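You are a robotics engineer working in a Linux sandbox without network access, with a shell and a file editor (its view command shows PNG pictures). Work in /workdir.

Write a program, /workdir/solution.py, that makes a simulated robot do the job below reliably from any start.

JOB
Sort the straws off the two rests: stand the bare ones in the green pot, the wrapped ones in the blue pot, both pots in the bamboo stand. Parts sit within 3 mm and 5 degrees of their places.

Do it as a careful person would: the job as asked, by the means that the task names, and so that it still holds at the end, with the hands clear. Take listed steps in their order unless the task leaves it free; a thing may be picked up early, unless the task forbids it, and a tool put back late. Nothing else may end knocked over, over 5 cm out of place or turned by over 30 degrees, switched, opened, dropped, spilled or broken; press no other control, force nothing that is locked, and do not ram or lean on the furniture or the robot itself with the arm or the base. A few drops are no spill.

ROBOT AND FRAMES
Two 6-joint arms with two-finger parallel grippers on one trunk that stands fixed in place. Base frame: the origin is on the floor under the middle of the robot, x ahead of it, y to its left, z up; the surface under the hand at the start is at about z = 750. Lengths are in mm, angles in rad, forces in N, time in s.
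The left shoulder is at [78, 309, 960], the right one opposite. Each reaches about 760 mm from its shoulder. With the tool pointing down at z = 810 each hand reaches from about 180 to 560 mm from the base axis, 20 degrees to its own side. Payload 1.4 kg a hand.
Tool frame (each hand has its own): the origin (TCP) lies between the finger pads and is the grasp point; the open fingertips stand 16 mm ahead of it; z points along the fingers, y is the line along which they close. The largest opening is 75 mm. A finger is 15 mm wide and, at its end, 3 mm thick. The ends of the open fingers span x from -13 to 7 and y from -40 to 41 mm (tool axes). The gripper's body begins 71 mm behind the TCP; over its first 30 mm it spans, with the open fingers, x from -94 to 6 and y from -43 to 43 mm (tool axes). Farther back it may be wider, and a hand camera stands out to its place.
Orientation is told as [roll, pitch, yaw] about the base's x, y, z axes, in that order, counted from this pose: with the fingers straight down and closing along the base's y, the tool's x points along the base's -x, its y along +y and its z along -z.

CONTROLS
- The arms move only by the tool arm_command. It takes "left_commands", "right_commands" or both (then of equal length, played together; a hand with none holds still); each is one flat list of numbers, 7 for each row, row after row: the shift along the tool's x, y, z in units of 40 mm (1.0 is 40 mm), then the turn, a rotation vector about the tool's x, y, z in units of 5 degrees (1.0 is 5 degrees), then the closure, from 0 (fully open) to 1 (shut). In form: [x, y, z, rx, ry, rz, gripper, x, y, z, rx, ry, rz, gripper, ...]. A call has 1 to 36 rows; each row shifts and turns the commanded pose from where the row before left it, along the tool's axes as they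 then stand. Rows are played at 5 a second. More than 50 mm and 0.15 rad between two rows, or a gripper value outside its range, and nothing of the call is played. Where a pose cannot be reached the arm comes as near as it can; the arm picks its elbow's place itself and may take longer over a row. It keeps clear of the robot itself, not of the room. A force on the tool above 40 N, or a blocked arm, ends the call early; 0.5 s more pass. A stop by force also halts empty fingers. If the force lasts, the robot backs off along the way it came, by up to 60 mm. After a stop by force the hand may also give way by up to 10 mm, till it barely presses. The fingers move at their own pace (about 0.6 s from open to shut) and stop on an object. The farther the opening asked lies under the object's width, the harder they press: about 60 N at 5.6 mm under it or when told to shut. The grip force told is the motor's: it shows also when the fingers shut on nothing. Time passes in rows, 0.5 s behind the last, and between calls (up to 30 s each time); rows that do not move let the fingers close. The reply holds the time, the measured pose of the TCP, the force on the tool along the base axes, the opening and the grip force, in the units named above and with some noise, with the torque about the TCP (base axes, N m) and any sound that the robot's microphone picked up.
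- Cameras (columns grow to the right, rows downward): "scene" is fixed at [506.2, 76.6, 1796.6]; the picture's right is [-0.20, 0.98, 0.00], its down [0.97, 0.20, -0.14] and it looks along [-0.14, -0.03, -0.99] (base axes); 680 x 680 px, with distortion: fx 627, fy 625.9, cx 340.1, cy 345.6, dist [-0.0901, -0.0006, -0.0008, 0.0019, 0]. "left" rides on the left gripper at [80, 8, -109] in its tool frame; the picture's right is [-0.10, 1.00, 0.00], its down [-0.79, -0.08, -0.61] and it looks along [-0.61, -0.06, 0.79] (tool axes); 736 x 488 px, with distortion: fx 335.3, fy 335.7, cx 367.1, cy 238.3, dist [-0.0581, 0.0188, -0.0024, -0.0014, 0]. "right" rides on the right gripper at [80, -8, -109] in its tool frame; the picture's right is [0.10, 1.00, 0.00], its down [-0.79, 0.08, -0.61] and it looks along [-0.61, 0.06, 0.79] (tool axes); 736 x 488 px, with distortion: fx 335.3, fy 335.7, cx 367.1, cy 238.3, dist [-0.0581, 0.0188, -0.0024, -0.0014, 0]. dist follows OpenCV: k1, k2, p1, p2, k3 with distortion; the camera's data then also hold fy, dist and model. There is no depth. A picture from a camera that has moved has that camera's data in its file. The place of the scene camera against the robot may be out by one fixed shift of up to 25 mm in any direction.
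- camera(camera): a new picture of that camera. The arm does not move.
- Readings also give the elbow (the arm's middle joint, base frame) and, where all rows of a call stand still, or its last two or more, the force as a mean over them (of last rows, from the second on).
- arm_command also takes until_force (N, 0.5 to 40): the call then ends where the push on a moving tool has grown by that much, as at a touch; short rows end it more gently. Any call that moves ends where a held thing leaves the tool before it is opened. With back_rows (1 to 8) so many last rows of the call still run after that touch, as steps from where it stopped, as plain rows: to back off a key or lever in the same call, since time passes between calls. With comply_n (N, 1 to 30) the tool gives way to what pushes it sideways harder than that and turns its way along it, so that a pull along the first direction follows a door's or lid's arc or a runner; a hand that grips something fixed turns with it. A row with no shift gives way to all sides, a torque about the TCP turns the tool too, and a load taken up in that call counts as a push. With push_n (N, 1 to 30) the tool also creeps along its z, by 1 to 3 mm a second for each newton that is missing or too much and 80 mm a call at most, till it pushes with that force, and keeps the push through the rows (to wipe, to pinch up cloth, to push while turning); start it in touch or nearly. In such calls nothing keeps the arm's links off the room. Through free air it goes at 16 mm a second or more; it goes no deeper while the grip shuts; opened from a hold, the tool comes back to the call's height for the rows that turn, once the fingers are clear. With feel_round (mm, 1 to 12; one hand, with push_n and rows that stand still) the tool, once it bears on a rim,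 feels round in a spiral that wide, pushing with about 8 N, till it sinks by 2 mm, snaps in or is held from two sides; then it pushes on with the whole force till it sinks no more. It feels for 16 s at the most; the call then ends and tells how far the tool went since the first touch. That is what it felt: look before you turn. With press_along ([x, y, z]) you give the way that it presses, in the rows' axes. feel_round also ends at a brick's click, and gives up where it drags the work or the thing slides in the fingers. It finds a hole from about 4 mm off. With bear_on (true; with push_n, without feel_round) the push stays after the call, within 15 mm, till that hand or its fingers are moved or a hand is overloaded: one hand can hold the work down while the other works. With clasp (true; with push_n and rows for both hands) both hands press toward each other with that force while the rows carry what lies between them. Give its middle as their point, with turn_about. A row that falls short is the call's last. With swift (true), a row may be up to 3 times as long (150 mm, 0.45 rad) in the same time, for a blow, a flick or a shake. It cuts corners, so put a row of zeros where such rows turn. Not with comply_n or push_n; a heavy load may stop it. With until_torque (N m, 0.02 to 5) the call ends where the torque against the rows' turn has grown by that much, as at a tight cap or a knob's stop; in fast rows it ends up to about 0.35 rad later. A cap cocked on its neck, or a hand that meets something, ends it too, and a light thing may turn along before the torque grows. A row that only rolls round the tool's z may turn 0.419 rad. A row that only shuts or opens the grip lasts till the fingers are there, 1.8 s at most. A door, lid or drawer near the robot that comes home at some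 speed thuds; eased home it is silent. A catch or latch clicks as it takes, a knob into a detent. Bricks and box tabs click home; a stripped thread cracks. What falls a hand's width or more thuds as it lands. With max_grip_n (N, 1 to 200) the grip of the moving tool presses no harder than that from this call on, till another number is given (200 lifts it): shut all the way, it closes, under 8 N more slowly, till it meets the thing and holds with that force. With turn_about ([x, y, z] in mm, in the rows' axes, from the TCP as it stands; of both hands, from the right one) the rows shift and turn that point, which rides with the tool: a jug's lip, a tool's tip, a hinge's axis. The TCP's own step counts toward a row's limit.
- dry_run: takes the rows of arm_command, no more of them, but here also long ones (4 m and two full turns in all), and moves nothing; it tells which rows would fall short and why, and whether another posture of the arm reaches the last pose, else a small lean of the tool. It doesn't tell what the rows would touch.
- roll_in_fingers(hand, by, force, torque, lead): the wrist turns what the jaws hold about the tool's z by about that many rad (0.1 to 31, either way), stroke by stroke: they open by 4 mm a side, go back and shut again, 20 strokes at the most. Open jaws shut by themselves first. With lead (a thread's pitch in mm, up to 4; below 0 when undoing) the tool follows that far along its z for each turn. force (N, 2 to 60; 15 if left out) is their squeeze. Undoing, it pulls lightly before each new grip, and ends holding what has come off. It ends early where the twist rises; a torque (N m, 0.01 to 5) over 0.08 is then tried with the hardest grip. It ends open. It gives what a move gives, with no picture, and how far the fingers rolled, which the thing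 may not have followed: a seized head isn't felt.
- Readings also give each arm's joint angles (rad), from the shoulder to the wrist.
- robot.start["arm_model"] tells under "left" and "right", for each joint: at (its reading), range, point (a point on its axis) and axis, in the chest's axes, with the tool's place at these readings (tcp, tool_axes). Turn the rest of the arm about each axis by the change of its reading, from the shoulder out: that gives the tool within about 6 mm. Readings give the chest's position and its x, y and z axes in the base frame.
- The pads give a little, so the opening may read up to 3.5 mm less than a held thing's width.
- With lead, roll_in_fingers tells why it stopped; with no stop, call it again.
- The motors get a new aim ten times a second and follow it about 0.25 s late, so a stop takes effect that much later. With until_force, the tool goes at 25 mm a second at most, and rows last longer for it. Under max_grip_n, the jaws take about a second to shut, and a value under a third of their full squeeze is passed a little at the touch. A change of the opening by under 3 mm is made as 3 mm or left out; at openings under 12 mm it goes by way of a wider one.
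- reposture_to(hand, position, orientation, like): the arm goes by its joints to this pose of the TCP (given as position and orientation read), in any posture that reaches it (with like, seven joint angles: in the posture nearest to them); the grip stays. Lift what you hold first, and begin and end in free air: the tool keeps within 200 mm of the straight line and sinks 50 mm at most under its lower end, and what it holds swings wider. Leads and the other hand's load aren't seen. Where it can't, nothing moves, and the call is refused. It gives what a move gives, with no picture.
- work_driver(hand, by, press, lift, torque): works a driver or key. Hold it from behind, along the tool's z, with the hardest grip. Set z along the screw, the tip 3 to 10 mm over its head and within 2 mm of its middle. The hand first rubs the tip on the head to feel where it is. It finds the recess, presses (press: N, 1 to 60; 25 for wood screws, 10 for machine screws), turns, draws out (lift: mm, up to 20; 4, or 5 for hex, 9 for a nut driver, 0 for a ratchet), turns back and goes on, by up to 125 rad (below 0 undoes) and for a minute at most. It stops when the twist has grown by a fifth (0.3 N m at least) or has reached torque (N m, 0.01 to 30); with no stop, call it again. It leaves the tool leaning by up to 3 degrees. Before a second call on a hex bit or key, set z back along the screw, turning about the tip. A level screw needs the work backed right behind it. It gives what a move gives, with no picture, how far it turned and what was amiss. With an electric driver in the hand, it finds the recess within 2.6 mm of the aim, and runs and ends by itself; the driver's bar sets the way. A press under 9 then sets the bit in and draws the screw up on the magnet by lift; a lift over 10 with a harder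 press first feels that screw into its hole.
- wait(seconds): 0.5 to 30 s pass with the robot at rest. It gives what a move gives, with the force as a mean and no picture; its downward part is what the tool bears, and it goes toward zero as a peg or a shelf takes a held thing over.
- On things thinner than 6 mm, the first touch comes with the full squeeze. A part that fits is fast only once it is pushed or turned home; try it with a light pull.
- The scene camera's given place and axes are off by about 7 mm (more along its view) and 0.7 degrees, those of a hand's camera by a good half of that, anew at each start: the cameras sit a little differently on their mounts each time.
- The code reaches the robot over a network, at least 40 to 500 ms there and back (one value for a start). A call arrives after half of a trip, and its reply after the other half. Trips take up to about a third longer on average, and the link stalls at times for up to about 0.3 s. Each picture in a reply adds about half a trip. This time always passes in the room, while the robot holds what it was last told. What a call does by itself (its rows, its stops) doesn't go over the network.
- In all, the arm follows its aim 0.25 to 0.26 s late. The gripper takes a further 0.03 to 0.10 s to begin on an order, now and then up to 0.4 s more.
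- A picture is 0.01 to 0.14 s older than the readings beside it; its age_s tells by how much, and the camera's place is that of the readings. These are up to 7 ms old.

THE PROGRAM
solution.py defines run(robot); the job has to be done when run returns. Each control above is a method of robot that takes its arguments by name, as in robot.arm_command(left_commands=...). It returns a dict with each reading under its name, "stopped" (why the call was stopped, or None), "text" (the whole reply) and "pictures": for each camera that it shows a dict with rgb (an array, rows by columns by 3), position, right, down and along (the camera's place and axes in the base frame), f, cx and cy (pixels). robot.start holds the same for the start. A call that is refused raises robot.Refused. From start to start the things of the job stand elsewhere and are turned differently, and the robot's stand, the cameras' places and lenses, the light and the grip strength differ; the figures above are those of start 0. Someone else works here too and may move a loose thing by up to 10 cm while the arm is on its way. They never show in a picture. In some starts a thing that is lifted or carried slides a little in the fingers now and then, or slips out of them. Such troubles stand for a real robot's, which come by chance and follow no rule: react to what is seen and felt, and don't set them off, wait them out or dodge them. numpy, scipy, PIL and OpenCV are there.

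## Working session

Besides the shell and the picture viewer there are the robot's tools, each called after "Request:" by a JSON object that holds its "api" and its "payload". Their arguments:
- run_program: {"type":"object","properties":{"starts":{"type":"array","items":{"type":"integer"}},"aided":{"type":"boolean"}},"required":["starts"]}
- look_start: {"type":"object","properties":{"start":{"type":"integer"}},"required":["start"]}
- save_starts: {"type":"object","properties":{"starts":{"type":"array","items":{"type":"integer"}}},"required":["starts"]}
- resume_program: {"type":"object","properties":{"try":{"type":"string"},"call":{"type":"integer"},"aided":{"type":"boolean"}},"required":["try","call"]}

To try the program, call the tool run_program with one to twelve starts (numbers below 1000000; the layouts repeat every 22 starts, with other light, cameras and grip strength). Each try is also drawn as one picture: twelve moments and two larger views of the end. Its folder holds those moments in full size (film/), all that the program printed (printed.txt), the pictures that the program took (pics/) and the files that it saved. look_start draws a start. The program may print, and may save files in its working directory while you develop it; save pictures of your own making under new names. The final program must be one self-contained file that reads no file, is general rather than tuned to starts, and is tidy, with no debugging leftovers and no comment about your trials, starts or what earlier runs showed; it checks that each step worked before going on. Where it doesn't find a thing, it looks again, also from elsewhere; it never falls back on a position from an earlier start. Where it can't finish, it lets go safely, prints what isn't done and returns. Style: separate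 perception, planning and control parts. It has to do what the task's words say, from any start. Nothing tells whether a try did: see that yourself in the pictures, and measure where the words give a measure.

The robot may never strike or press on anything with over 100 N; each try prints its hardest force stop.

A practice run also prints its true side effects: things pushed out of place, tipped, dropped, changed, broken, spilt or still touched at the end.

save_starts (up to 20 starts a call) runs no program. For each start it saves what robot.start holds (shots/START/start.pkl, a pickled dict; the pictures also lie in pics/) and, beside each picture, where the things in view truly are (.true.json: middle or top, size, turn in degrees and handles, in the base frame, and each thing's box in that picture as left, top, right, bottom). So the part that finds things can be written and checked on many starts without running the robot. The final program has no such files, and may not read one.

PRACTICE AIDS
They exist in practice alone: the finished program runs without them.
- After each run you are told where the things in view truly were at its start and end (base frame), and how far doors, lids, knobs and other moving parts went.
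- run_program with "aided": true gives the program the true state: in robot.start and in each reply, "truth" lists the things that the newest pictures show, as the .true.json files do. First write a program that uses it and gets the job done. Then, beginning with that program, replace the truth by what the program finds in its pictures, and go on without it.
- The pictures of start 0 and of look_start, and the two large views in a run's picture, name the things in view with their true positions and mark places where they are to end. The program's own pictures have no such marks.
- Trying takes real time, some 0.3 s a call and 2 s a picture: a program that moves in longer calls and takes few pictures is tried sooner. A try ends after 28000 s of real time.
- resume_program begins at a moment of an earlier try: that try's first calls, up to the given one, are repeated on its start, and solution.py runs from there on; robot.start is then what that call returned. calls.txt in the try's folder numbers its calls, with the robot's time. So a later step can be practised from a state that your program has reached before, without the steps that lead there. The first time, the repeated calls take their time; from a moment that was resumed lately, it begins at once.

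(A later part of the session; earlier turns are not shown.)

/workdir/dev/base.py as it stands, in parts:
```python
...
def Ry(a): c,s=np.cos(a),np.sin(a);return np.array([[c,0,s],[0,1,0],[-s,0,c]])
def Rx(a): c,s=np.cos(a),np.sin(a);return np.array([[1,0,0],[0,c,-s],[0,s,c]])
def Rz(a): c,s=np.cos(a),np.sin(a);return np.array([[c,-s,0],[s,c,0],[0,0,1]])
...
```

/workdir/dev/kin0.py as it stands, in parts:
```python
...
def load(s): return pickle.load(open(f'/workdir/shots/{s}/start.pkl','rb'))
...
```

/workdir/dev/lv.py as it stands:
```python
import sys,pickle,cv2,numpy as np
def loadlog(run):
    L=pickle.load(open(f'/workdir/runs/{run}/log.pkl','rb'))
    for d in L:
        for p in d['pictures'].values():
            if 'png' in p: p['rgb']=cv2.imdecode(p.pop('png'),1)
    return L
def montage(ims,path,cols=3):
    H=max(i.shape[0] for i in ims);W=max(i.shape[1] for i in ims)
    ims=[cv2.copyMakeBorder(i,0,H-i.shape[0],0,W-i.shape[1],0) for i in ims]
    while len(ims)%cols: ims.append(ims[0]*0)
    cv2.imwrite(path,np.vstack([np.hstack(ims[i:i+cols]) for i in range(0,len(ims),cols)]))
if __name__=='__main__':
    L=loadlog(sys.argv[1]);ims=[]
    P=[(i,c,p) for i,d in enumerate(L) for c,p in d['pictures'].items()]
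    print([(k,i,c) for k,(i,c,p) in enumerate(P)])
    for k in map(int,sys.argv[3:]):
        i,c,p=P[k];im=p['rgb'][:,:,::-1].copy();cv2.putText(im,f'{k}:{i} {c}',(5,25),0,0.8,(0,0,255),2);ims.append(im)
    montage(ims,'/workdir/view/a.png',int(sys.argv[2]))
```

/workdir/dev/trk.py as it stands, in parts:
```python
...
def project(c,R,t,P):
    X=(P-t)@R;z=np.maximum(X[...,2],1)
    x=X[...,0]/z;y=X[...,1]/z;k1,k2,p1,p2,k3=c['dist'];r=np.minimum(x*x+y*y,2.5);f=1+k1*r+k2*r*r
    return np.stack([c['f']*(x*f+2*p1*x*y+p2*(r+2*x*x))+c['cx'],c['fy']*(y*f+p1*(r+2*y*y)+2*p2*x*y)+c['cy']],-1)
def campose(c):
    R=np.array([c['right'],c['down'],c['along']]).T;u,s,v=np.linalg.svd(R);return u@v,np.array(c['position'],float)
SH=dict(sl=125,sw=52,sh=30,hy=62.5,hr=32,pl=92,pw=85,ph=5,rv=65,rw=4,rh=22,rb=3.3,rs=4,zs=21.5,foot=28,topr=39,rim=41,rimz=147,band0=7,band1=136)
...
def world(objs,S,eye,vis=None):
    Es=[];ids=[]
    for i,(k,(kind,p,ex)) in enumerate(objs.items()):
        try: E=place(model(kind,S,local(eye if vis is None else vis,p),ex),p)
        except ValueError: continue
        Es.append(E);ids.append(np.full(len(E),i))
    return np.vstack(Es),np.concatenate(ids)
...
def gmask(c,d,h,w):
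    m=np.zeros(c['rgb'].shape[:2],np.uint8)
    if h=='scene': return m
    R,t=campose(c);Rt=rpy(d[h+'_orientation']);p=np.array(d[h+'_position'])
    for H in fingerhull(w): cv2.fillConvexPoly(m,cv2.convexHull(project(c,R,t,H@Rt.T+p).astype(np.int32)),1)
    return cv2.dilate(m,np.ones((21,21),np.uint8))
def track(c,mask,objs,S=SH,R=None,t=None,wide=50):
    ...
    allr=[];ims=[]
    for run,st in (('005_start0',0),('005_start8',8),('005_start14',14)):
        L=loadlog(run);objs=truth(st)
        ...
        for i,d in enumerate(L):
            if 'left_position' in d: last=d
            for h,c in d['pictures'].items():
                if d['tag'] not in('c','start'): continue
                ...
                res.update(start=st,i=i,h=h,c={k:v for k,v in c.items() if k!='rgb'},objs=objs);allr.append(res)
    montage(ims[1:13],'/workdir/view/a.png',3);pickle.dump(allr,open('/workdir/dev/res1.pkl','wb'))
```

View /workdir/view/a.png

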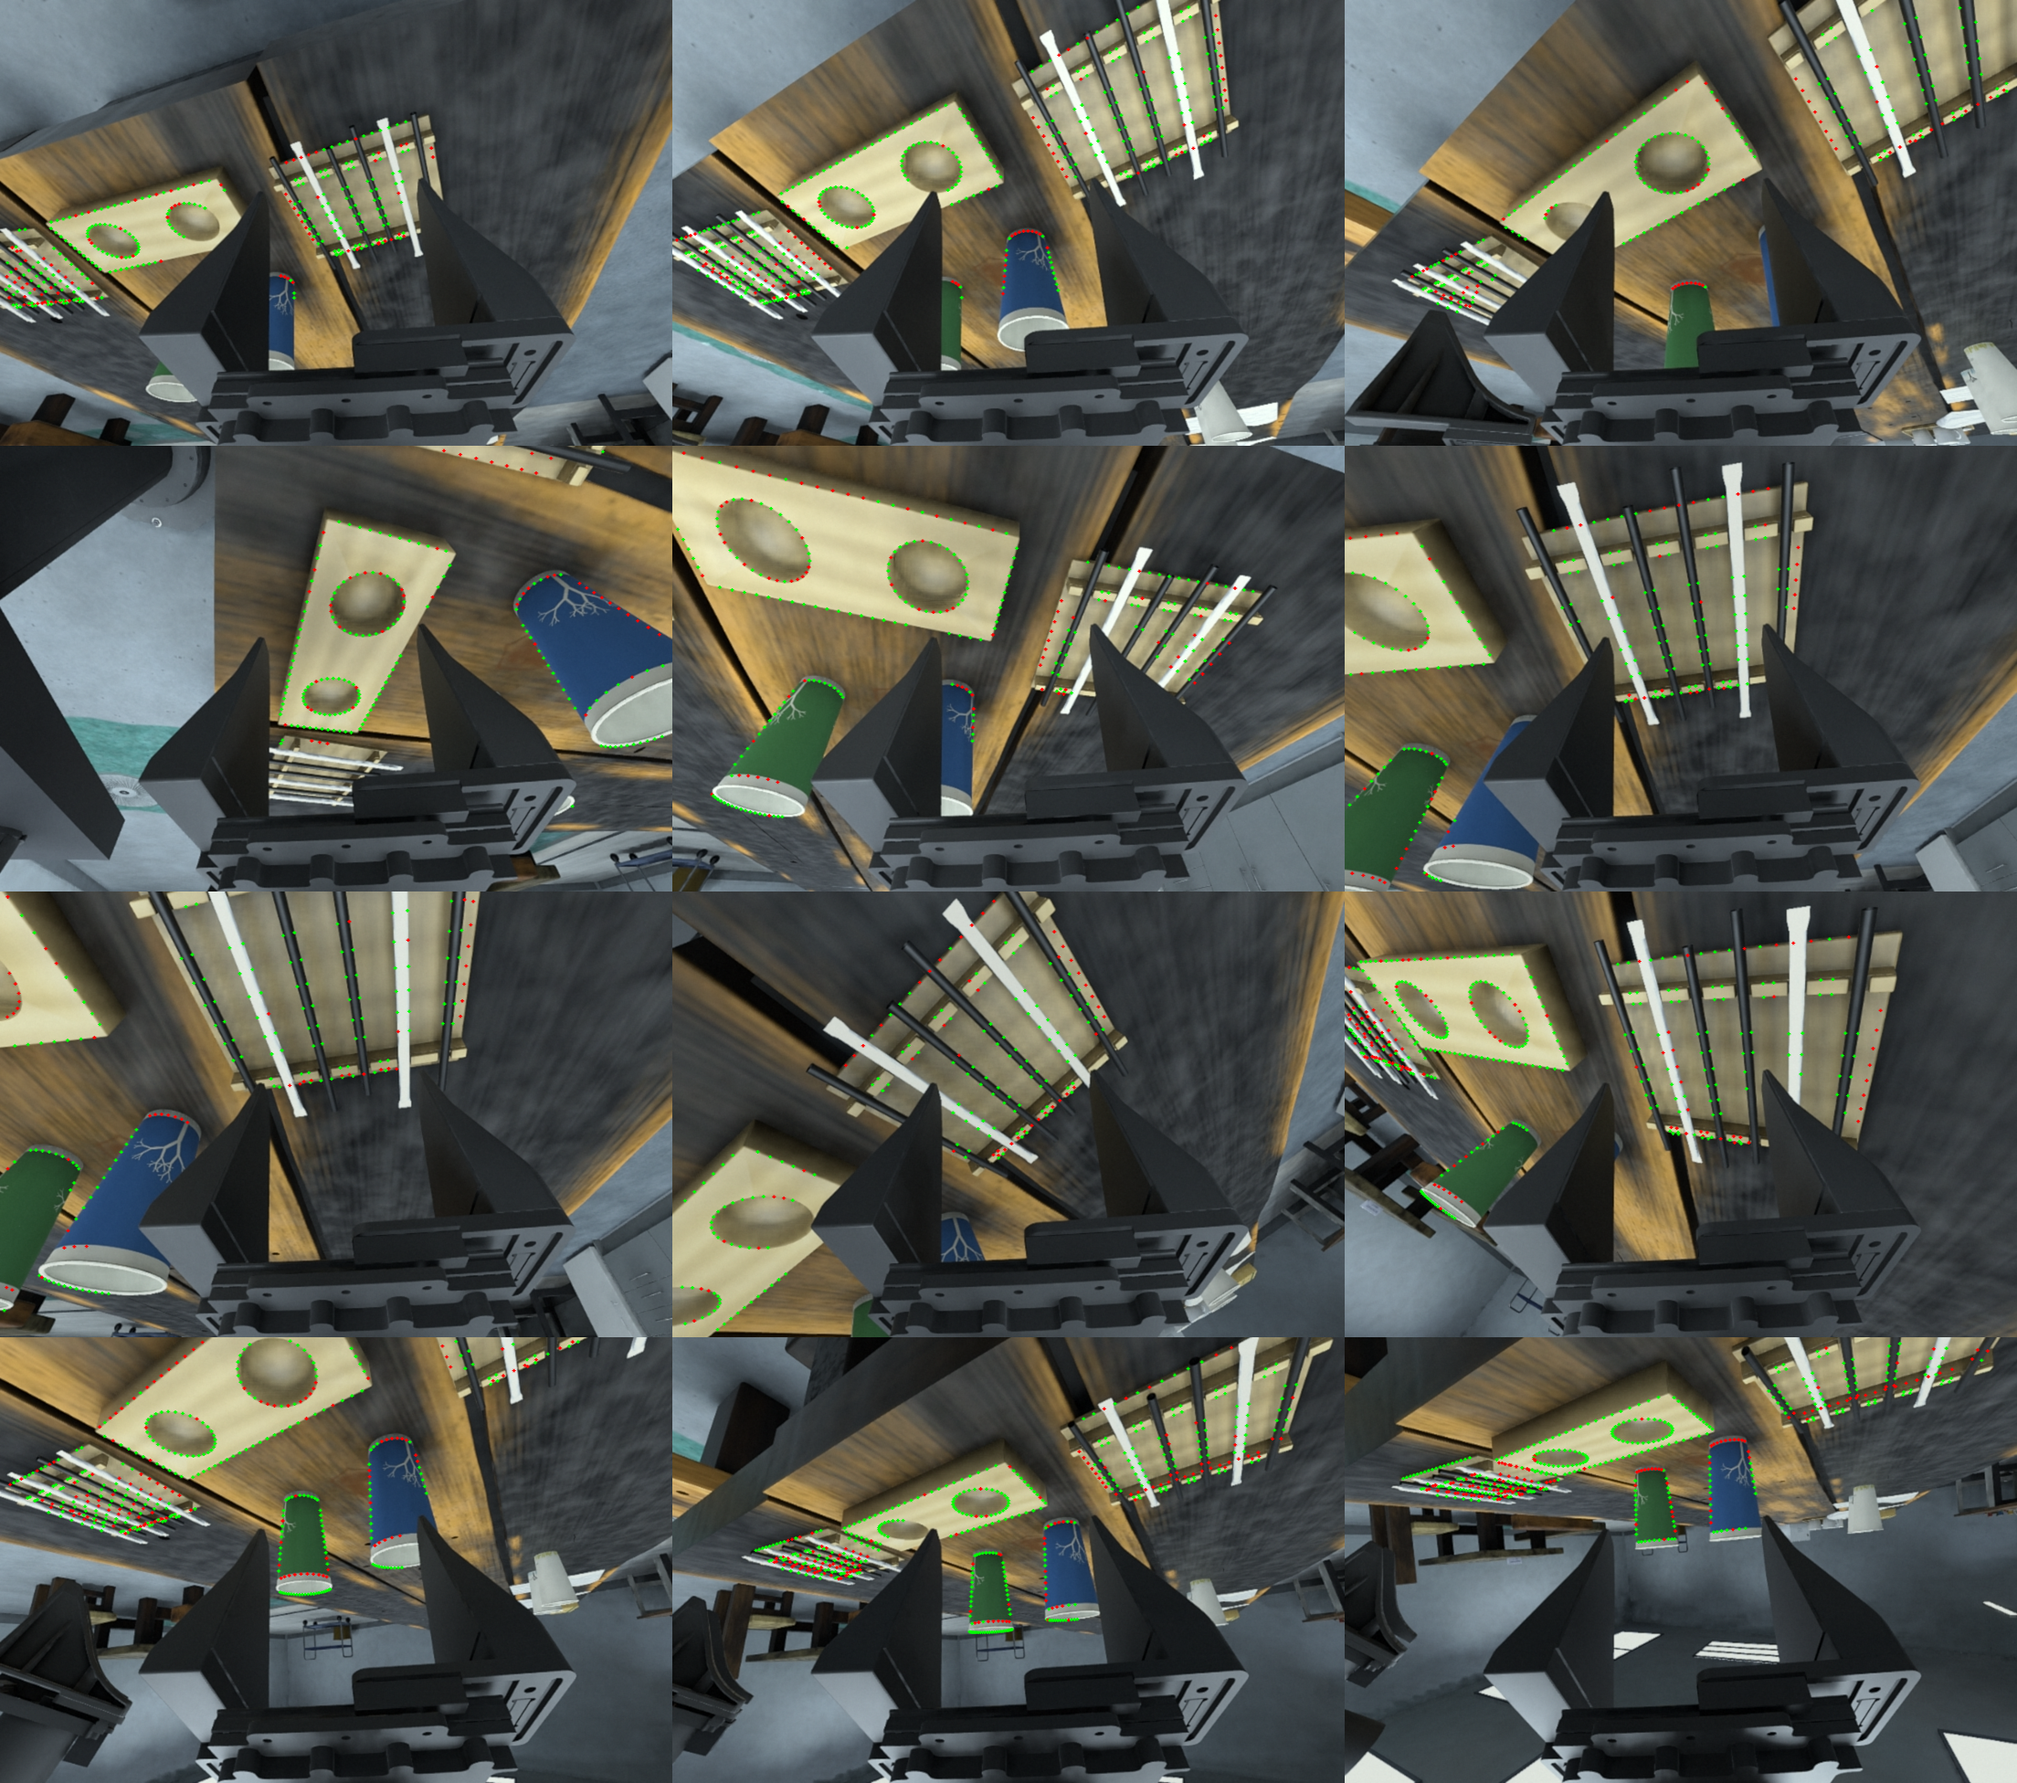

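```bash
cd /workdir; cat > dev/ba.py <<'E'
from trk import *
import copy
runs=(('005_start0',0),('005_start8',8),('005_start14',14))
res=pickle.load(open('/workdir/dev/res1.pkl','rb'))
logs={st:loadlog(r) for r,st in runs}
objs={st:[r for r in res if r['start']==st][0]['objs'] for _,st in runs};obj0=copy.deepcopy(objs)
S=dict(SH);S['pl']=95;S['band1']=133;keys=[k for k in S if k not in('sh',)]
for it in range(4):
    n=len(keys)+15*3;A=np.zeros((n,n));B=np.zeros(n);grp={}
    for r in res:
        L=logs[r['start']];c=L[r['i']]['pictures'][r['h']];last=[d for d in L[:r['i']+1] if 'left_position' in d][-1];O=objs[r['start']]
        q=track(c,gmask(c,last,r['h'],75),O,S,r['R'],r['t'],0);r.update(q);g=q['good']
        def f(S=S,O=O,x=np.zeros(6)):
            E,_=world(O,S,q['vis']);return ((project(c,Rot.from_rotvec(x[:3]).as_matrix()@q['R'],q['t']+x[3:],E[g,:3])-q['uv'][g])*q['nrm'][g]).sum(1)
        r0=f();J=np.zeros((len(r0),n));k0=len(keys)+15*[0,8,14].index(r['start'])
        for gg in np.unique(q['E'][g,10]): grp.setdefault((r['h']=='scene',int(gg)),[]).append(r0[q['E'][g,10]==gg])
        for i,k in enumerate(keys): J[:,i]=(f(S={**S,k:S[k]+.01})-r0)/.01
        E=q['E'][g];u0=project(c,q['R'],q['t'],E[:,:3])
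        for i,k in enumerate(O):
            m=q['ids'][g]==i
            for j,dP in enumerate(([1,0,0],[0,1,0],np.cross([0,0,1],E[:,:3]-[*O[k][1][:2],0])/100)):
                J[:,k0+3*i+j]=m*((project(c,q['R'],q['t'],E[:,:3]+.01*np.array(dP))-u0)*q['nrm'][g]).sum(1)/.01
        Jc=np.stack([(f(x=np.eye(6)[i]*1e-4)-r0)/1e-4 for i in range(6)],1)
        w=1/(1+(r0/.7)**2);Ac=np.linalg.inv(Jc.T@(Jc*w[:,None]));X=J.T@(Jc*w[:,None])
        A+=J.T@(J*w[:,None])-X@Ac@X.T;B+=-J.T@(w*r0)+X@Ac@Jc.T@(w*r0)
    A[np.arange(len(keys)),np.arange(len(keys))]+=1
    for si,st in enumerate([0,8,14]):
        for i,k in enumerate(objs[st]):
            for j in range(3):
                a=len(keys)+15*si+3*i+j;w=30 if j<2 else 10;A[a,a]+=w;B[a]-=w*(objs[st][k][1][j]-obj0[st][k][1][j])*(100 if j==2 else 1)
    dx=np.linalg.solve(A,B)
    for i,k in enumerate(keys): S[k]+=dx[i]
    for si,st in enumerate([0,8,14]):
        for i,k in enumerate(objs[st]): objs[st][k][1][:]+=dx[len(keys)+15*si+3*i:][:3]*[1,1,.01]
    print({k:round(float(v),2) for k,v in S.items()},sum(r['n'] for r in res),sum(r['nv'] for r in res))
for k,v in sorted(grp.items()): v=np.concatenate(v);print(k,len(v),np.median(v).round(2),(1.48*np.median(abs(v))).round(2))
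for st in objs: print({k:(objs[st][k][1]-obj0[st][k][1])*[1,1,57] for k in objs[st]})
pickle.dump((res,S),open('/workdir/dev/res2.pkl','wb'))
E
export OMP_NUM_THREADS=1; cd dev; time python3 ba.py
```

```text
{'sl': 124.91, 'sw': 51.75, 'sh': 30.0, 'hy': 62.35, 'hr': 32.27, 'pl': 94.89, 'pw': 84.9, 'ph': 5.55, 'rv': 65.0, 'rw': 3.89, 'rh': 22.05, 'rb': 3.36, 'rs': 3.91, 'zs': 21.95, 'foot': 28.07, 'topr': 39.93, 'rim': 41.18, 'rimz': 148.02, 'band0': 8.87, 'band1': 135.02} 28678 37350
{'sl': 124.9, 'sw': 51.72, 'sh': 30.0, 'hy': 62.34, 'hr': 32.34, 'pl': 94.87, 'pw': 84.87, 'ph': 5.67, 'rv': 65.0, 'rw': 3.85, 'rh': 22.04, 'rb': 3.37, 'rs': 3.88, 'zs': 22.1, 'foot': 28.07, 'topr': 40.13, 'rim': 41.19, 'rimz': 148.29, 'band0': 9.29, 'band1': 135.53} 30453 37339
{'sl': 124.89, 'sw': 51.72, 'sh': 30.0, 'hy': 62.34, 'hr': 32.36, 'pl': 94.86, 'pw': 84.87, 'ph': 5.69, 'rv': 65.0, 'rw': 3.84, 'rh': 22.01, 'rb': 3.37, 'rs': 3.87, 'zs': 22.15, 'foot': 28.07, 'topr': 40.17, 'rim': 41.2, 'rimz': 148.36, 'band0': 9.4, 'band1': 135.69} 30771 37339
{'sl': 124.89, 'sw': 51.73, 'sh': 30.0, 'hy': 62.34, 'hr': 32.36, 'pl': 94.86, 'pw': 84.87, 'ph': 5.69, 'rv': 65.0, 'rw': 3.84, 'rh': 22.0, 'rb': 3.38, 'rs': 3.86, 'zs': 22.16, 'foot': 28.06, 'topr': 40.18, 'rim': 41.2, 'rimz': 148.39, 'band0': 9.43, 'band1': 135.74} 30851 37347
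(False, 0) 2356 0.0 0.15
(False, 1) 2789 0.02 0.15
(False, 2) 4425 0.03 0.26
(False, 3) 2195 0.01 0.21
(False, 4) 1594 0.04 0.21
(False, 5) 4244 0.05 0.22
(False, 6) 4793 -0.02 0.14
(False, 7) 3148 -0.0 0.24
(False, 8) 1949 -0.01 0.16
(False, 9) 1090 -0.02 0.19
(False, 10) 594 -0.03 0.26
(False, 11) 818 0.04 0.19
(True, 0) 144 -0.0 0.09
(True, 1) 67 0.06 0.13
(True, 2) 177 0.11 0.22
(True, 3) 205 -0.03 0.11
(True, 4) 61 -0.12 0.2
(True, 5) 227 -0.13 0.2
(True, 6) 231 -0.3 0.44
(True, 7) 169 -0.1 0.2
(True, 8) 71 0.43 0.73
(True, 9) 38 0.2 0.3
(True, 11) 134 0.16 0.25
{'green': array([-0.24, -0.03, -0.  ]), 'blue': array([-0.04,  0.13,  0.  ]), 'restR': array([ 0.18, -0.12, -0.24]), 'restL': array([0.2 , 0.21, 0.29]), 'stand': array([-0.09, -0.19, -0.03])}
{'green': array([-0.19, -0.01,  0.  ]), 'blue': array([ 0.28, -0.34, -0.  ]), 'restL': array([-0.22,  0.39, -0.21]), 'restR': array([0.07, 0.2 , 0.21]), 'stand': array([ 0.05, -0.24,  0.  ])}
{'green': array([-0.05,  0.04, -0.  ]), 'blue': array([0.11, 0.06, 0.  ]), 'restR': array([-0.05,  0.33, -0.17]), 'restL': array([ 0.02, -0.26,  0.42]), 'stand': array([-0.03, -0.17, -0.02])}
real	0m38.084s
user	0m37.764s
sys	0m0.177s
```

```bash
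cd /workdir; cat > dev/em.py <<'E'
from trk import *
res,S=pickle.load(open('/workdir/dev/res2.pkl','rb'))
def joints(h,q):
    s=1 if h=='left' else -1
    o=[];p=np.array([60,300*s,960.]);o.append((p,np.array([0,0,-s*1.])))
    R=Rz(-s*q[0]);p=p+R@[20,0,0];o.append((p,R[:,1]))
    R=R@Ry(q[1]);p=p+R@[0,0,264];o.append((p,R[:,1]))
    R=R@Ry(q[2]-np.pi/2);p=p+R@[245,0,60];o.append((p,R[:,1]))
    R=R@Ry(q[3]-np.pi/2);p=p+R@[0,0,-74];o.append((p,s*R[:,0]))
    R=R@Rx(s*(q[4]-np.pi/2));o.append((p,s*R[:,2]))
    return o
def design(r,h):
    p,Rt=r['p'],r['Rt'];o=joints(h,r['q'])
    Jq=np.array([np.r_[a,np.cross(a,p-b)] for b,a in o]).T
    Jt=np.block([[Rt,np.zeros((3,3))],[np.zeros((3,3)),Rt]])
    ms=[(.5*(o[1][0]+o[2][0]),1.3,2),(.5*(o[2][0]+o[3][0]),1.0,3),(o[4][0],.8,4),(p+Rt@[-44,0,-90],.7,6)]
    tau=np.array([sum(np.cross(c-b,[0,0,-9.8*m])@a/1000 for c,m,k in ms if k>j) for j,(b,a) in enumerate(o)])
    return Jq,Jt,tau
if __name__=='__main__':
  for mode in ('t','tq','tqg'):
    for st in (0,8,14):
      for h in('left','right'):
        A=[];Y=[];W=[]
        for r in res:
            if r['start']!=st or r['h']!=h: continue
            R,t=campose(r['c']);p=r['p'];dR=r['R']@R.T
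            y=np.r_[Rot.from_matrix(dR).as_rotvec(),dR@(p-t)+r['t']-p];Jq,Jt,tau=design(r,h)
            A.append(np.hstack([Jt]+([Jq[:,:5]] if 'q' in mode else [])+([(Jq*tau)[:,1:4]] if 'g' in mode else [])));Y.append(y)
        w=np.array([300]*3+[1]*3);A=np.array(A);Y=np.array(Y)
        x=np.linalg.lstsq((A*w[:,None]).reshape(-1,A.shape[2]),(Y*w).ravel(),rcond=None)[0]
        e=(Y-A@x)*[57.3,57.3,57.3,1,1,1]
        print(mode,st,h,'rms',e.std(0),'tool',np.degrees(x[:3]),x[3:6],'q',np.degrees(x[6:]))
        if mode=='tqg' and st==14: print(e)
E
cd dev; python3 em.py
```

```text
t 0 left rms [0.36 0.54 0.13 0.75 1.4  1.31] tool [-0.73  0.3   2.2 ] [ 2.08  3.95 -1.58] q []
t 0 right rms [0.42 0.41 0.24 0.78 1.05 1.82] tool [-0.75 -1.6  -0.28] [ 4.67  3.62 -2.11] q []
t 8 left rms [1.34 0.3  0.51 1.2  3.31 3.95] tool [-1.14 -3.01  0.31] [ 2.35 -3.67 -5.91] q []
t 8 right rms [1.51 0.69 0.38 1.63 4.69 3.85] tool [-0.12  3.13 -0.72] [ 2.16 -6.46  0.26] q []
t 14 left rms [0.17 0.14 0.11 0.61 0.69 0.47] tool [ 0.03 -0.12  2.58] [-1.23  3.53 -2.79] q []
t 14 right rms [2.01 0.49 0.59 2.09 5.12 5.63] tool [-1.18  4.36 -1.73] [-0.05 -2.34  5.74] q []
tq 0 left rms [0.21 0.16 0.12 0.9  1.02 1.27] tool [-0.01 -0.6   1.93] [-0.59  3.5  -1.62] q [ 0.34  0.16 -0.08  0.71  1.07]
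tq 0 right rms [0.09 0.1  0.14 0.53 1.07 1.96] tool [-0.33 -0.56 -0.49] [ 5.54  3.49 -2.7 ] q [-0.29 -0.72  1.11 -1.44 -0.74]
tq 8 left rms [0.22 0.12 0.16 1.15 2.86 4.06] tool [-0.17 -0.42 -0.01] [ 8.39 -5.51 -6.69] q [ 0.16 -1.34  1.79 -3.52  0.45]
tq 8 right rms [0.31 0.21 0.13 1.32 3.41 3.84] tool [-0.08 -0.02 -0.76] [-6.76 -7.39  0.82] q [ 0.16  1.1  -1.25  3.59  0.79]
tq 14 left rms [0.18 0.12 0.1  0.51 0.56 0.45] tool [ 0.12 -0.14  2.46] [-1.65  3.94 -3.13] q [ 0.13 -0.1   0.25 -0.16  0.13]
tq 14 right rms [0.27 0.18 0.12 1.59 3.67 5.66] tool [-0.22  0.32 -2.19] [-11.03  -4.09   5.55] q [-0.22  1.78 -1.93  4.78 -0.28]
tqg 0 left rms [0.19 0.16 0.12 0.88 1.03 0.87] tool [ 0.04 -0.68  1.94] [-0.41  3.26 -0.88] q [ 0.33  0.26 -1.85  0.94  1.13 -0.    0.29  0.11]
tqg 0 right rms [0.09 0.17 0.14 0.65 1.05 1.04] tool [-0.27 -0.39 -0.5 ] [ 5.24  3.19 -1.11] q [-0.31 -1.96  3.11 -1.55 -0.82  0.1  -0.36  0.75]
tqg 8 left rms [0.24 0.35 0.13 1.29 2.85 2.06] tool [-0.22 -0.08 -0.03] [ 7.73 -4.81 -4.57] q [ 0.17 -3.48  6.97 -3.9   0.34  0.17 -0.91  1.21]
tqg 8 right rms [0.27 0.35 0.15 1.28 3.48 2.08] tool [-0.16 -0.32 -0.79] [-6.14 -6.64  0.55] q [ 0.14  2.55 -6.62  4.12  0.92 -0.11  0.91 -0.55]
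tqg 14 left rms [0.18 0.09 0.1  0.43 0.54 0.45] tool [ 0.14 -0.12  2.47] [-1.67  3.9  -2.28] q [ 0.12 -0.43 -0.16 -0.06  0.15  0.03  0.06  0.26]
[[-0.45 -0.09  0.15 -0.2   0.47 -0.09]
 [-0.19 -0.04  0.07 -0.05 -0.43  0.12]
 [ 0.04 -0.09 -0.02 -0.03 -0.95  0.16]
 [ 0.27 -0.14  0.01 -0.41 -0.32 -0.19]
 [ 0.36 -0.19  0.23  1.02  1.26 -1.3 ]
 [-0.02  0.09 -0.16 -0.89 -0.71 -0.09]
 [-0.06 -0.07  0.13 -0.09  0.17  0.4 ]
 [-0.15  0.09 -0.03  0.23 -0.28  0.5 ]
 [-0.11  0.07  0.18 -0.62 -0.1   0.04]
 [ 0.01 -0.15 -0.06  0.53 -0.11 -0.19]
 [ 0.15  0.   -0.08 -0.09 -0.14 -0.5 ]
 [ 0.16 -0.03  0.13  0.29  0.66 -0.18]
 [ 0.23 -0.14  0.03  0.32  0.26 -0.1 ]
 [ 0.15 -0.11 -0.07  0.07  0.2   0.13]
 [-0.1  -0.03 -0.03 -0.11 -0.55  0.22]
 [-0.01  0.06 -0.06  0.72 -0.29  0.91]
 [-0.1   0.12 -0.05  0.16 -0.85 -0.1 ]
 [ 0.04 -0.08  0.04  0.19 -0.44 -0.04]
 [ 0.01  0.01  0.08 -0.18  0.51  0.63]]
tqg 14 right rms [0.24 0.46 0.12 1.61 3.72 3.01] tool [-0.39 -0.14 -2.2 ] [-10.01  -3.12   4.76] q [-0.21  4.11 -9.48  5.56 -0.05 -0.18  1.28 -0.91]
[[  0.07  -0.34  -0.04   2.64   2.79   1.21]
 [  0.15  -0.37  -0.08   2.28   3.03   0.93]
 [ -0.1   -0.04   0.09   2.81  -0.32   1.85]
 [ -0.54   0.29  -0.     1.5   -4.39   1.7 ]
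 [ -0.63   0.    -0.22   3.68 -10.1    1.11]
 [ -0.12   0.44   0.13   2.66   1.41   0.83]
 [  0.07   0.39  -0.11   1.62   4.65   2.09]
 [  0.12   0.72  -0.16   2.25   4.09   1.37]
 [  0.     0.63  -0.05  -2.54  -0.31   0.17]
 [  0.11   0.52   0.07   1.94   5.4    2.78]
 [ -0.15   0.04   0.12   0.4   -3.39   1.2 ]
 [  0.17  -0.6    0.11   0.92  -2.76  -3.27]
 [  0.35  -1.11  -0.15   4.07  -2.49  -6.31]
 [ -0.02   0.01   0.22   0.03  -2.25  -9.47]
 [  0.12  -0.64   0.07  -0.19   3.53   0.39]
 [  0.26   0.18  -0.02   3.99   0.1   -0.47]
 [  0.27   0.17   0.01   0.87   2.61  -0.98]
 [ -0.09  -0.01   0.1    2.83  -0.09   1.77]
 [  0.01  -0.35  -0.14   0.27   2.36   1.19]]
```

```bash
cd /workdir/dev; cat > em2.py <<'E'
from em import *
def frames(h,q):
    s=1 if h=='left' else -1
    o=[(np.array([60,300*s,960.]),np.eye(3))]
    R=Rz(-s*q[0]);p=o[0][0]+R@[20,0,0];o.append((p,R))
    R=R@Ry(q[1]);p=p+R@[0,0,264];o.append((p,R))
    R=R@Ry(q[2]-np.pi/2);p=p+R@[245,0,60];o.append((p,R))
    R=R@Ry(q[3]-np.pi/2);p=p+R@[0,0,-74];o.append((p,R))
    R=R@Rx(s*(q[4]-np.pi/2));o.append((p,R))
    R=R@Rz(s*q[5]);o.append((p+R@[-44,0,-166.3],R))
    return o
import itertools
D={}
for r in res:
    h=r['h']
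    if h=='scene':continue
    R,t=campose(r['c']);p=r['p'];dR=r['R']@R.T
    y=np.r_[Rot.from_matrix(dR).as_rotvec(),dR@(p-t)+r['t']-p]
    cols=[]
    for b,F in frames(h,r['q']):
        cols+=[np.r_[F[:,i],np.cross(F[:,i],p-b)]/57.3 for i in range(3)]+[np.r_[0,0,0,F[:,i]] for i in range(3)]
    Jq,Jt,tau=design(r,h);cols+=list((Jq*tau).T[1:5]/57.3)
    D.setdefault((r['start'],h),[]).append((np.array(cols).T,y))
names=[f'{k}{a}' for k in range(7) for a in('rx','ry','rz','x','y','z')]+['g2','g3','g4','g5']
w=np.array([300]*3+[1]*3)
def fit(k,sel,show=False):
    A=np.array([a[:,sel] for a,y in D[k]]);Y=np.array([y for a,y in D[k]])
    x=np.linalg.lstsq(np.vstack([(A*w[:,None]).reshape(-1,len(sel)),.05*np.eye(len(sel))]),np.r_[(Y*w).ravel(),np.zeros(len(sel))],rcond=None)[0];e=Y-A@x
    if show: print(k,e.std(0)*[57,57,57,1,1,1],{names[i]:round(float(v),2) for i,v in zip(sel,x)})
    return ((e*w)**2).mean()
sel=list(range(36,42))
for it in range(9):
    sc=sorted((sum(fit(k,sel+[i]) for k in D),i) for i in range(len(names)) if i not in sel);print([(names[i],round(s,2)) for s,i in sc[:4]]);sel.append(sc[0][1])
    if it in(2,3,8):
        for k in D: fit(k,sel,True)
E
python3 em2.py
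```

```text
[('4ry', np.float64(26.1)), ('3ry', np.float64(30.77)), ('5ry', np.float64(32.29)), ('g3', np.float64(44.61))]
[('0x', np.float64(7.88)), ('1x', np.float64(15.9)), ('3x', np.float64(16.28)), ('4x', np.float64(23.75))]
[('4rx', np.float64(5.94)), ('5rx', np.float64(5.94)), ('1rx', np.float64(6.01)), ('3ry', np.float64(6.48))]
(0, 'right') [0.13 0.11 0.12 0.66 0.8  0.64] {'6rx': 0.42, '6ry': -0.39, '6rz': 0.21, '6x': -3.7, '6y': 0.89, '6z': 1.86, '4ry': -1.27, '0x': -5.61, '4rx': 0.59}
(0, 'left') [0.17 0.19 0.14 1.18 0.93 0.87] {'6rx': 0.13, '6ry': -0.74, '6rz': -2.25, '6x': -1.33, '6y': 1.33, '6z': 1.38, '4ry': 0.98, '0x': 2.84, '4rx': 0.89}
(8, 'right') [0.26 0.21 0.18 1.08 1.56 0.9 ] {'6rx': -0.07, '6ry': -0.52, '6rz': 0.94, '6x': -1.0, '6y': -3.29, '6z': -0.56, '4ry': 4.02, '0x': 11.78, '4rx': -0.72}
(8, 'left') [0.19 0.13 0.12 0.78 0.94 0.77] {'6rx': 0.14, '6ry': 0.08, '6rz': -0.11, '6x': -1.41, '6y': -2.64, '6z': 5.69, '4ry': -3.62, '0x': -12.4, '4rx': 0.33}
(14, 'right') [0.21 0.2  0.13 1.57 1.81 1.43] {'6rx': 0.16, '6ry': -0.4, '6rz': 2.03, '6x': 1.27, '6y': -0.36, '6z': -6.07, '4ry': 5.43, '0x': 15.7, '4rx': 0.14}
(14, 'left') [0.16 0.13 0.11 0.65 0.68 0.47] {'6rx': -0.07, '6ry': -0.15, '6rz': -2.58, '6x': 1.46, '6y': 3.47, '6z': 2.73, '4ry': 0.02, '0x': -0.2, '4rx': 0.05}
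[('3ry', np.float64(4.55)), ('4x', np.float64(4.55)), ('5x', np.float64(4.55)), ('g3', np.float64(4.57))]
(0, 'right') [0.13 0.11 0.12 0.67 0.8  0.61] {'6rx': 0.42, '6ry': -0.41, '6rz': 0.21, '6x': -3.87, '6y': 0.88, '6z': 1.79, '4ry': -0.88, '0x': -5.86, '4rx': 0.59, '3ry': -0.37}
(0, 'left') [0.17 0.2  0.13 1.31 0.67 0.76] {'6rx': 0.11, '6ry': -0.65, '6rz': -2.24, '6x': -0.63, '6y': 1.37, '6z': 1.63, '4ry': -0.55, '0x': 3.71, '4rx': 0.88, '3ry': 1.44}
(8, 'right') [0.26 0.22 0.15 1.26 0.75 0.62] {'6rx': -0.02, '6ry': -0.29, '6rz': 0.93, '6x': 0.79, '6y': -3.46, '6z': 0.06, '4ry': 0.13, '0x': 13.87, '4rx': -0.71, '3ry': 3.63}
(8, 'left') [0.17 0.12 0.13 0.69 0.75 0.54] {'6rx': 0.16, '6ry': -0.06, '6rz': -0.12, '6x': -2.55, '6y': -2.71, '6z': 5.28, '4ry': -1.11, '0x': -13.81, '4rx': 0.34, '3ry': -2.35}
(14, 'right') [0.19 0.18 0.11 1.63 0.83 0.61] {'6rx': 0.2, '6ry': -0.09, '6rz': 2.01, '6x': 3.84, '6y': -0.24, '6z': -5.01, '4ry': -0.63, '0x': 19.56, '4rx': 0.17, '3ry': 5.71}
(14, 'left') [0.16 0.13 0.1  0.68 0.65 0.46] {'6rx': -0.08, '6ry': -0.13, '6rz': -2.58, '6x': 1.63, '6y': 3.48, '6z': 2.79, '4ry': -0.37, '0x': 0.02, '4rx': 0.05, '3ry': 0.36}
[('g3', np.float64(3.65)), ('0z', np.float64(3.77)), ('1z', np.float64(3.77)), ('2ry', np.float64(3.77))]
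[('0ry', np.float64(2.99)), ('1y', np.float64(3.03)), ('2y', np.float64(3.03)), ('3y', np.float64(3.03))]
[('0rz', np.float64(2.38)), ('1rz', np.float64(2.39)), ('1y', np.float64(2.41)), ('2y', np.float64(2.41))]
[('2x', np.float64(1.79)), ('1ry', np.float64(1.84)), ('g2', np.float64(2.06)), ('0y', np.float64(2.27))]
[('0y', np.float64(1.68)), ('g5', np.float64(1.7)), ('1x', np.float64(1.71)), ('1y', np.float64(1.72))]
(0, 'right') [0.08 0.09 0.11 0.31 0.68 0.38] {'6rx': 0.37, '6ry': -0.29, '6rz': 0.35, '6x': -3.3, '6y': 2.57, '6z': 1.42, '4ry': -0.94, '0x': -6.32, '4rx': 0.79, '3ry': -0.39, 'g3': 0.08, '0ry': -0.46, '0rz': -0.18, '2x': 2.13, '0y': -1.48}
(0, 'left') [0.07 0.14 0.1  0.5  0.56 0.56] {'6rx': -0.2, '6ry': -0.53, '6rz': -2.0, '6x': -1.03, '6y': 3.93, '6z': 2.73, '4ry': -0.84, '0x': 3.04, '4rx': 1.14, '3ry': 1.26, 'g3': 0.2, '0ry': -0.81, '0rz': -0.21, '2x': 3.76, '0y': -2.53}
(8, 'right') [0.09 0.14 0.11 0.43 0.56 0.66] {'6rx': 0.24, '6ry': -0.04, '6rz': 0.58, '6x': 0.99, '6y': -4.49, '6z': 2.34, '4ry': -1.62, '0x': 13.59, '4rx': -0.88, '3ry': 4.66, 'g3': 0.29, '0ry': -1.08, '0rz': 0.29, '2x': 6.54, '0y': 0.16}
(8, 'left') [0.08 0.11 0.11 0.47 0.59 0.44] {'6rx': 0.02, '6ry': 0.12, '6rz': 0.03, '6x': -3.04, '6y': -1.98, '6z': 3.91, '4ry': -1.49, '0x': -14.64, '4rx': 0.38, '3ry': -1.84, 'g3': 0.08, '0ry': -0.79, '0rz': -0.11, '2x': 3.66, '0y': -0.27}
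(14, 'right') [0.09 0.13 0.11 0.53 0.42 0.61] {'6rx': 0.29, '6ry': 0.05, '6rz': 2.09, '6x': 5.06, '6y': 0.23, '6z': -1.08, '4ry': -2.73, '0x': 19.5, '4rx': 0.25, '3ry': 6.91, 'g3': 0.29, '0ry': -0.73, '0rz': -0.13, '2x': 6.03, '0y': 0.17}
(14, 'left') [0.08 0.11 0.09 0.42 0.51 0.41] {'6rx': -0.25, '6ry': 0.01, '6rz': -2.44, '6x': 1.51, '6y': 4.38, '6z': 3.07, '4ry': -0.6, '0x': -0.52, '4rx': 0.15, '3ry': 0.32, 'g3': 0.15, '0ry': -0.7, '0rz': -0.1, '2x': 3.2, '0y': -0.75}
```

```bash
cd /workdir/dev; cat > fz.py <<'E'
from trk import *
ims=[]
for run in('005_start0','005_start8','005_start14'):
    L=loadlog(run)
    for h in('left','right'):
        P=[d['pictures'][h]['rgb'] for d in L if d['tag']=='c' and h in d['pictures']]
        m=np.mean(P,0)
        if h=='right': m=m[:,::-1]
        m=(255*(m[170:420,130:660,::-1]/255)**.7*1.2).clip(0,255).astype(np.uint8)
        ims.append(cv2.resize(m,None,fx=2,fy=2,interpolation=cv2.INTER_CUBIC))
montage(ims,'/workdir/view/a.png',2)
E
python3 fz.py
```

```text
(no output)
```

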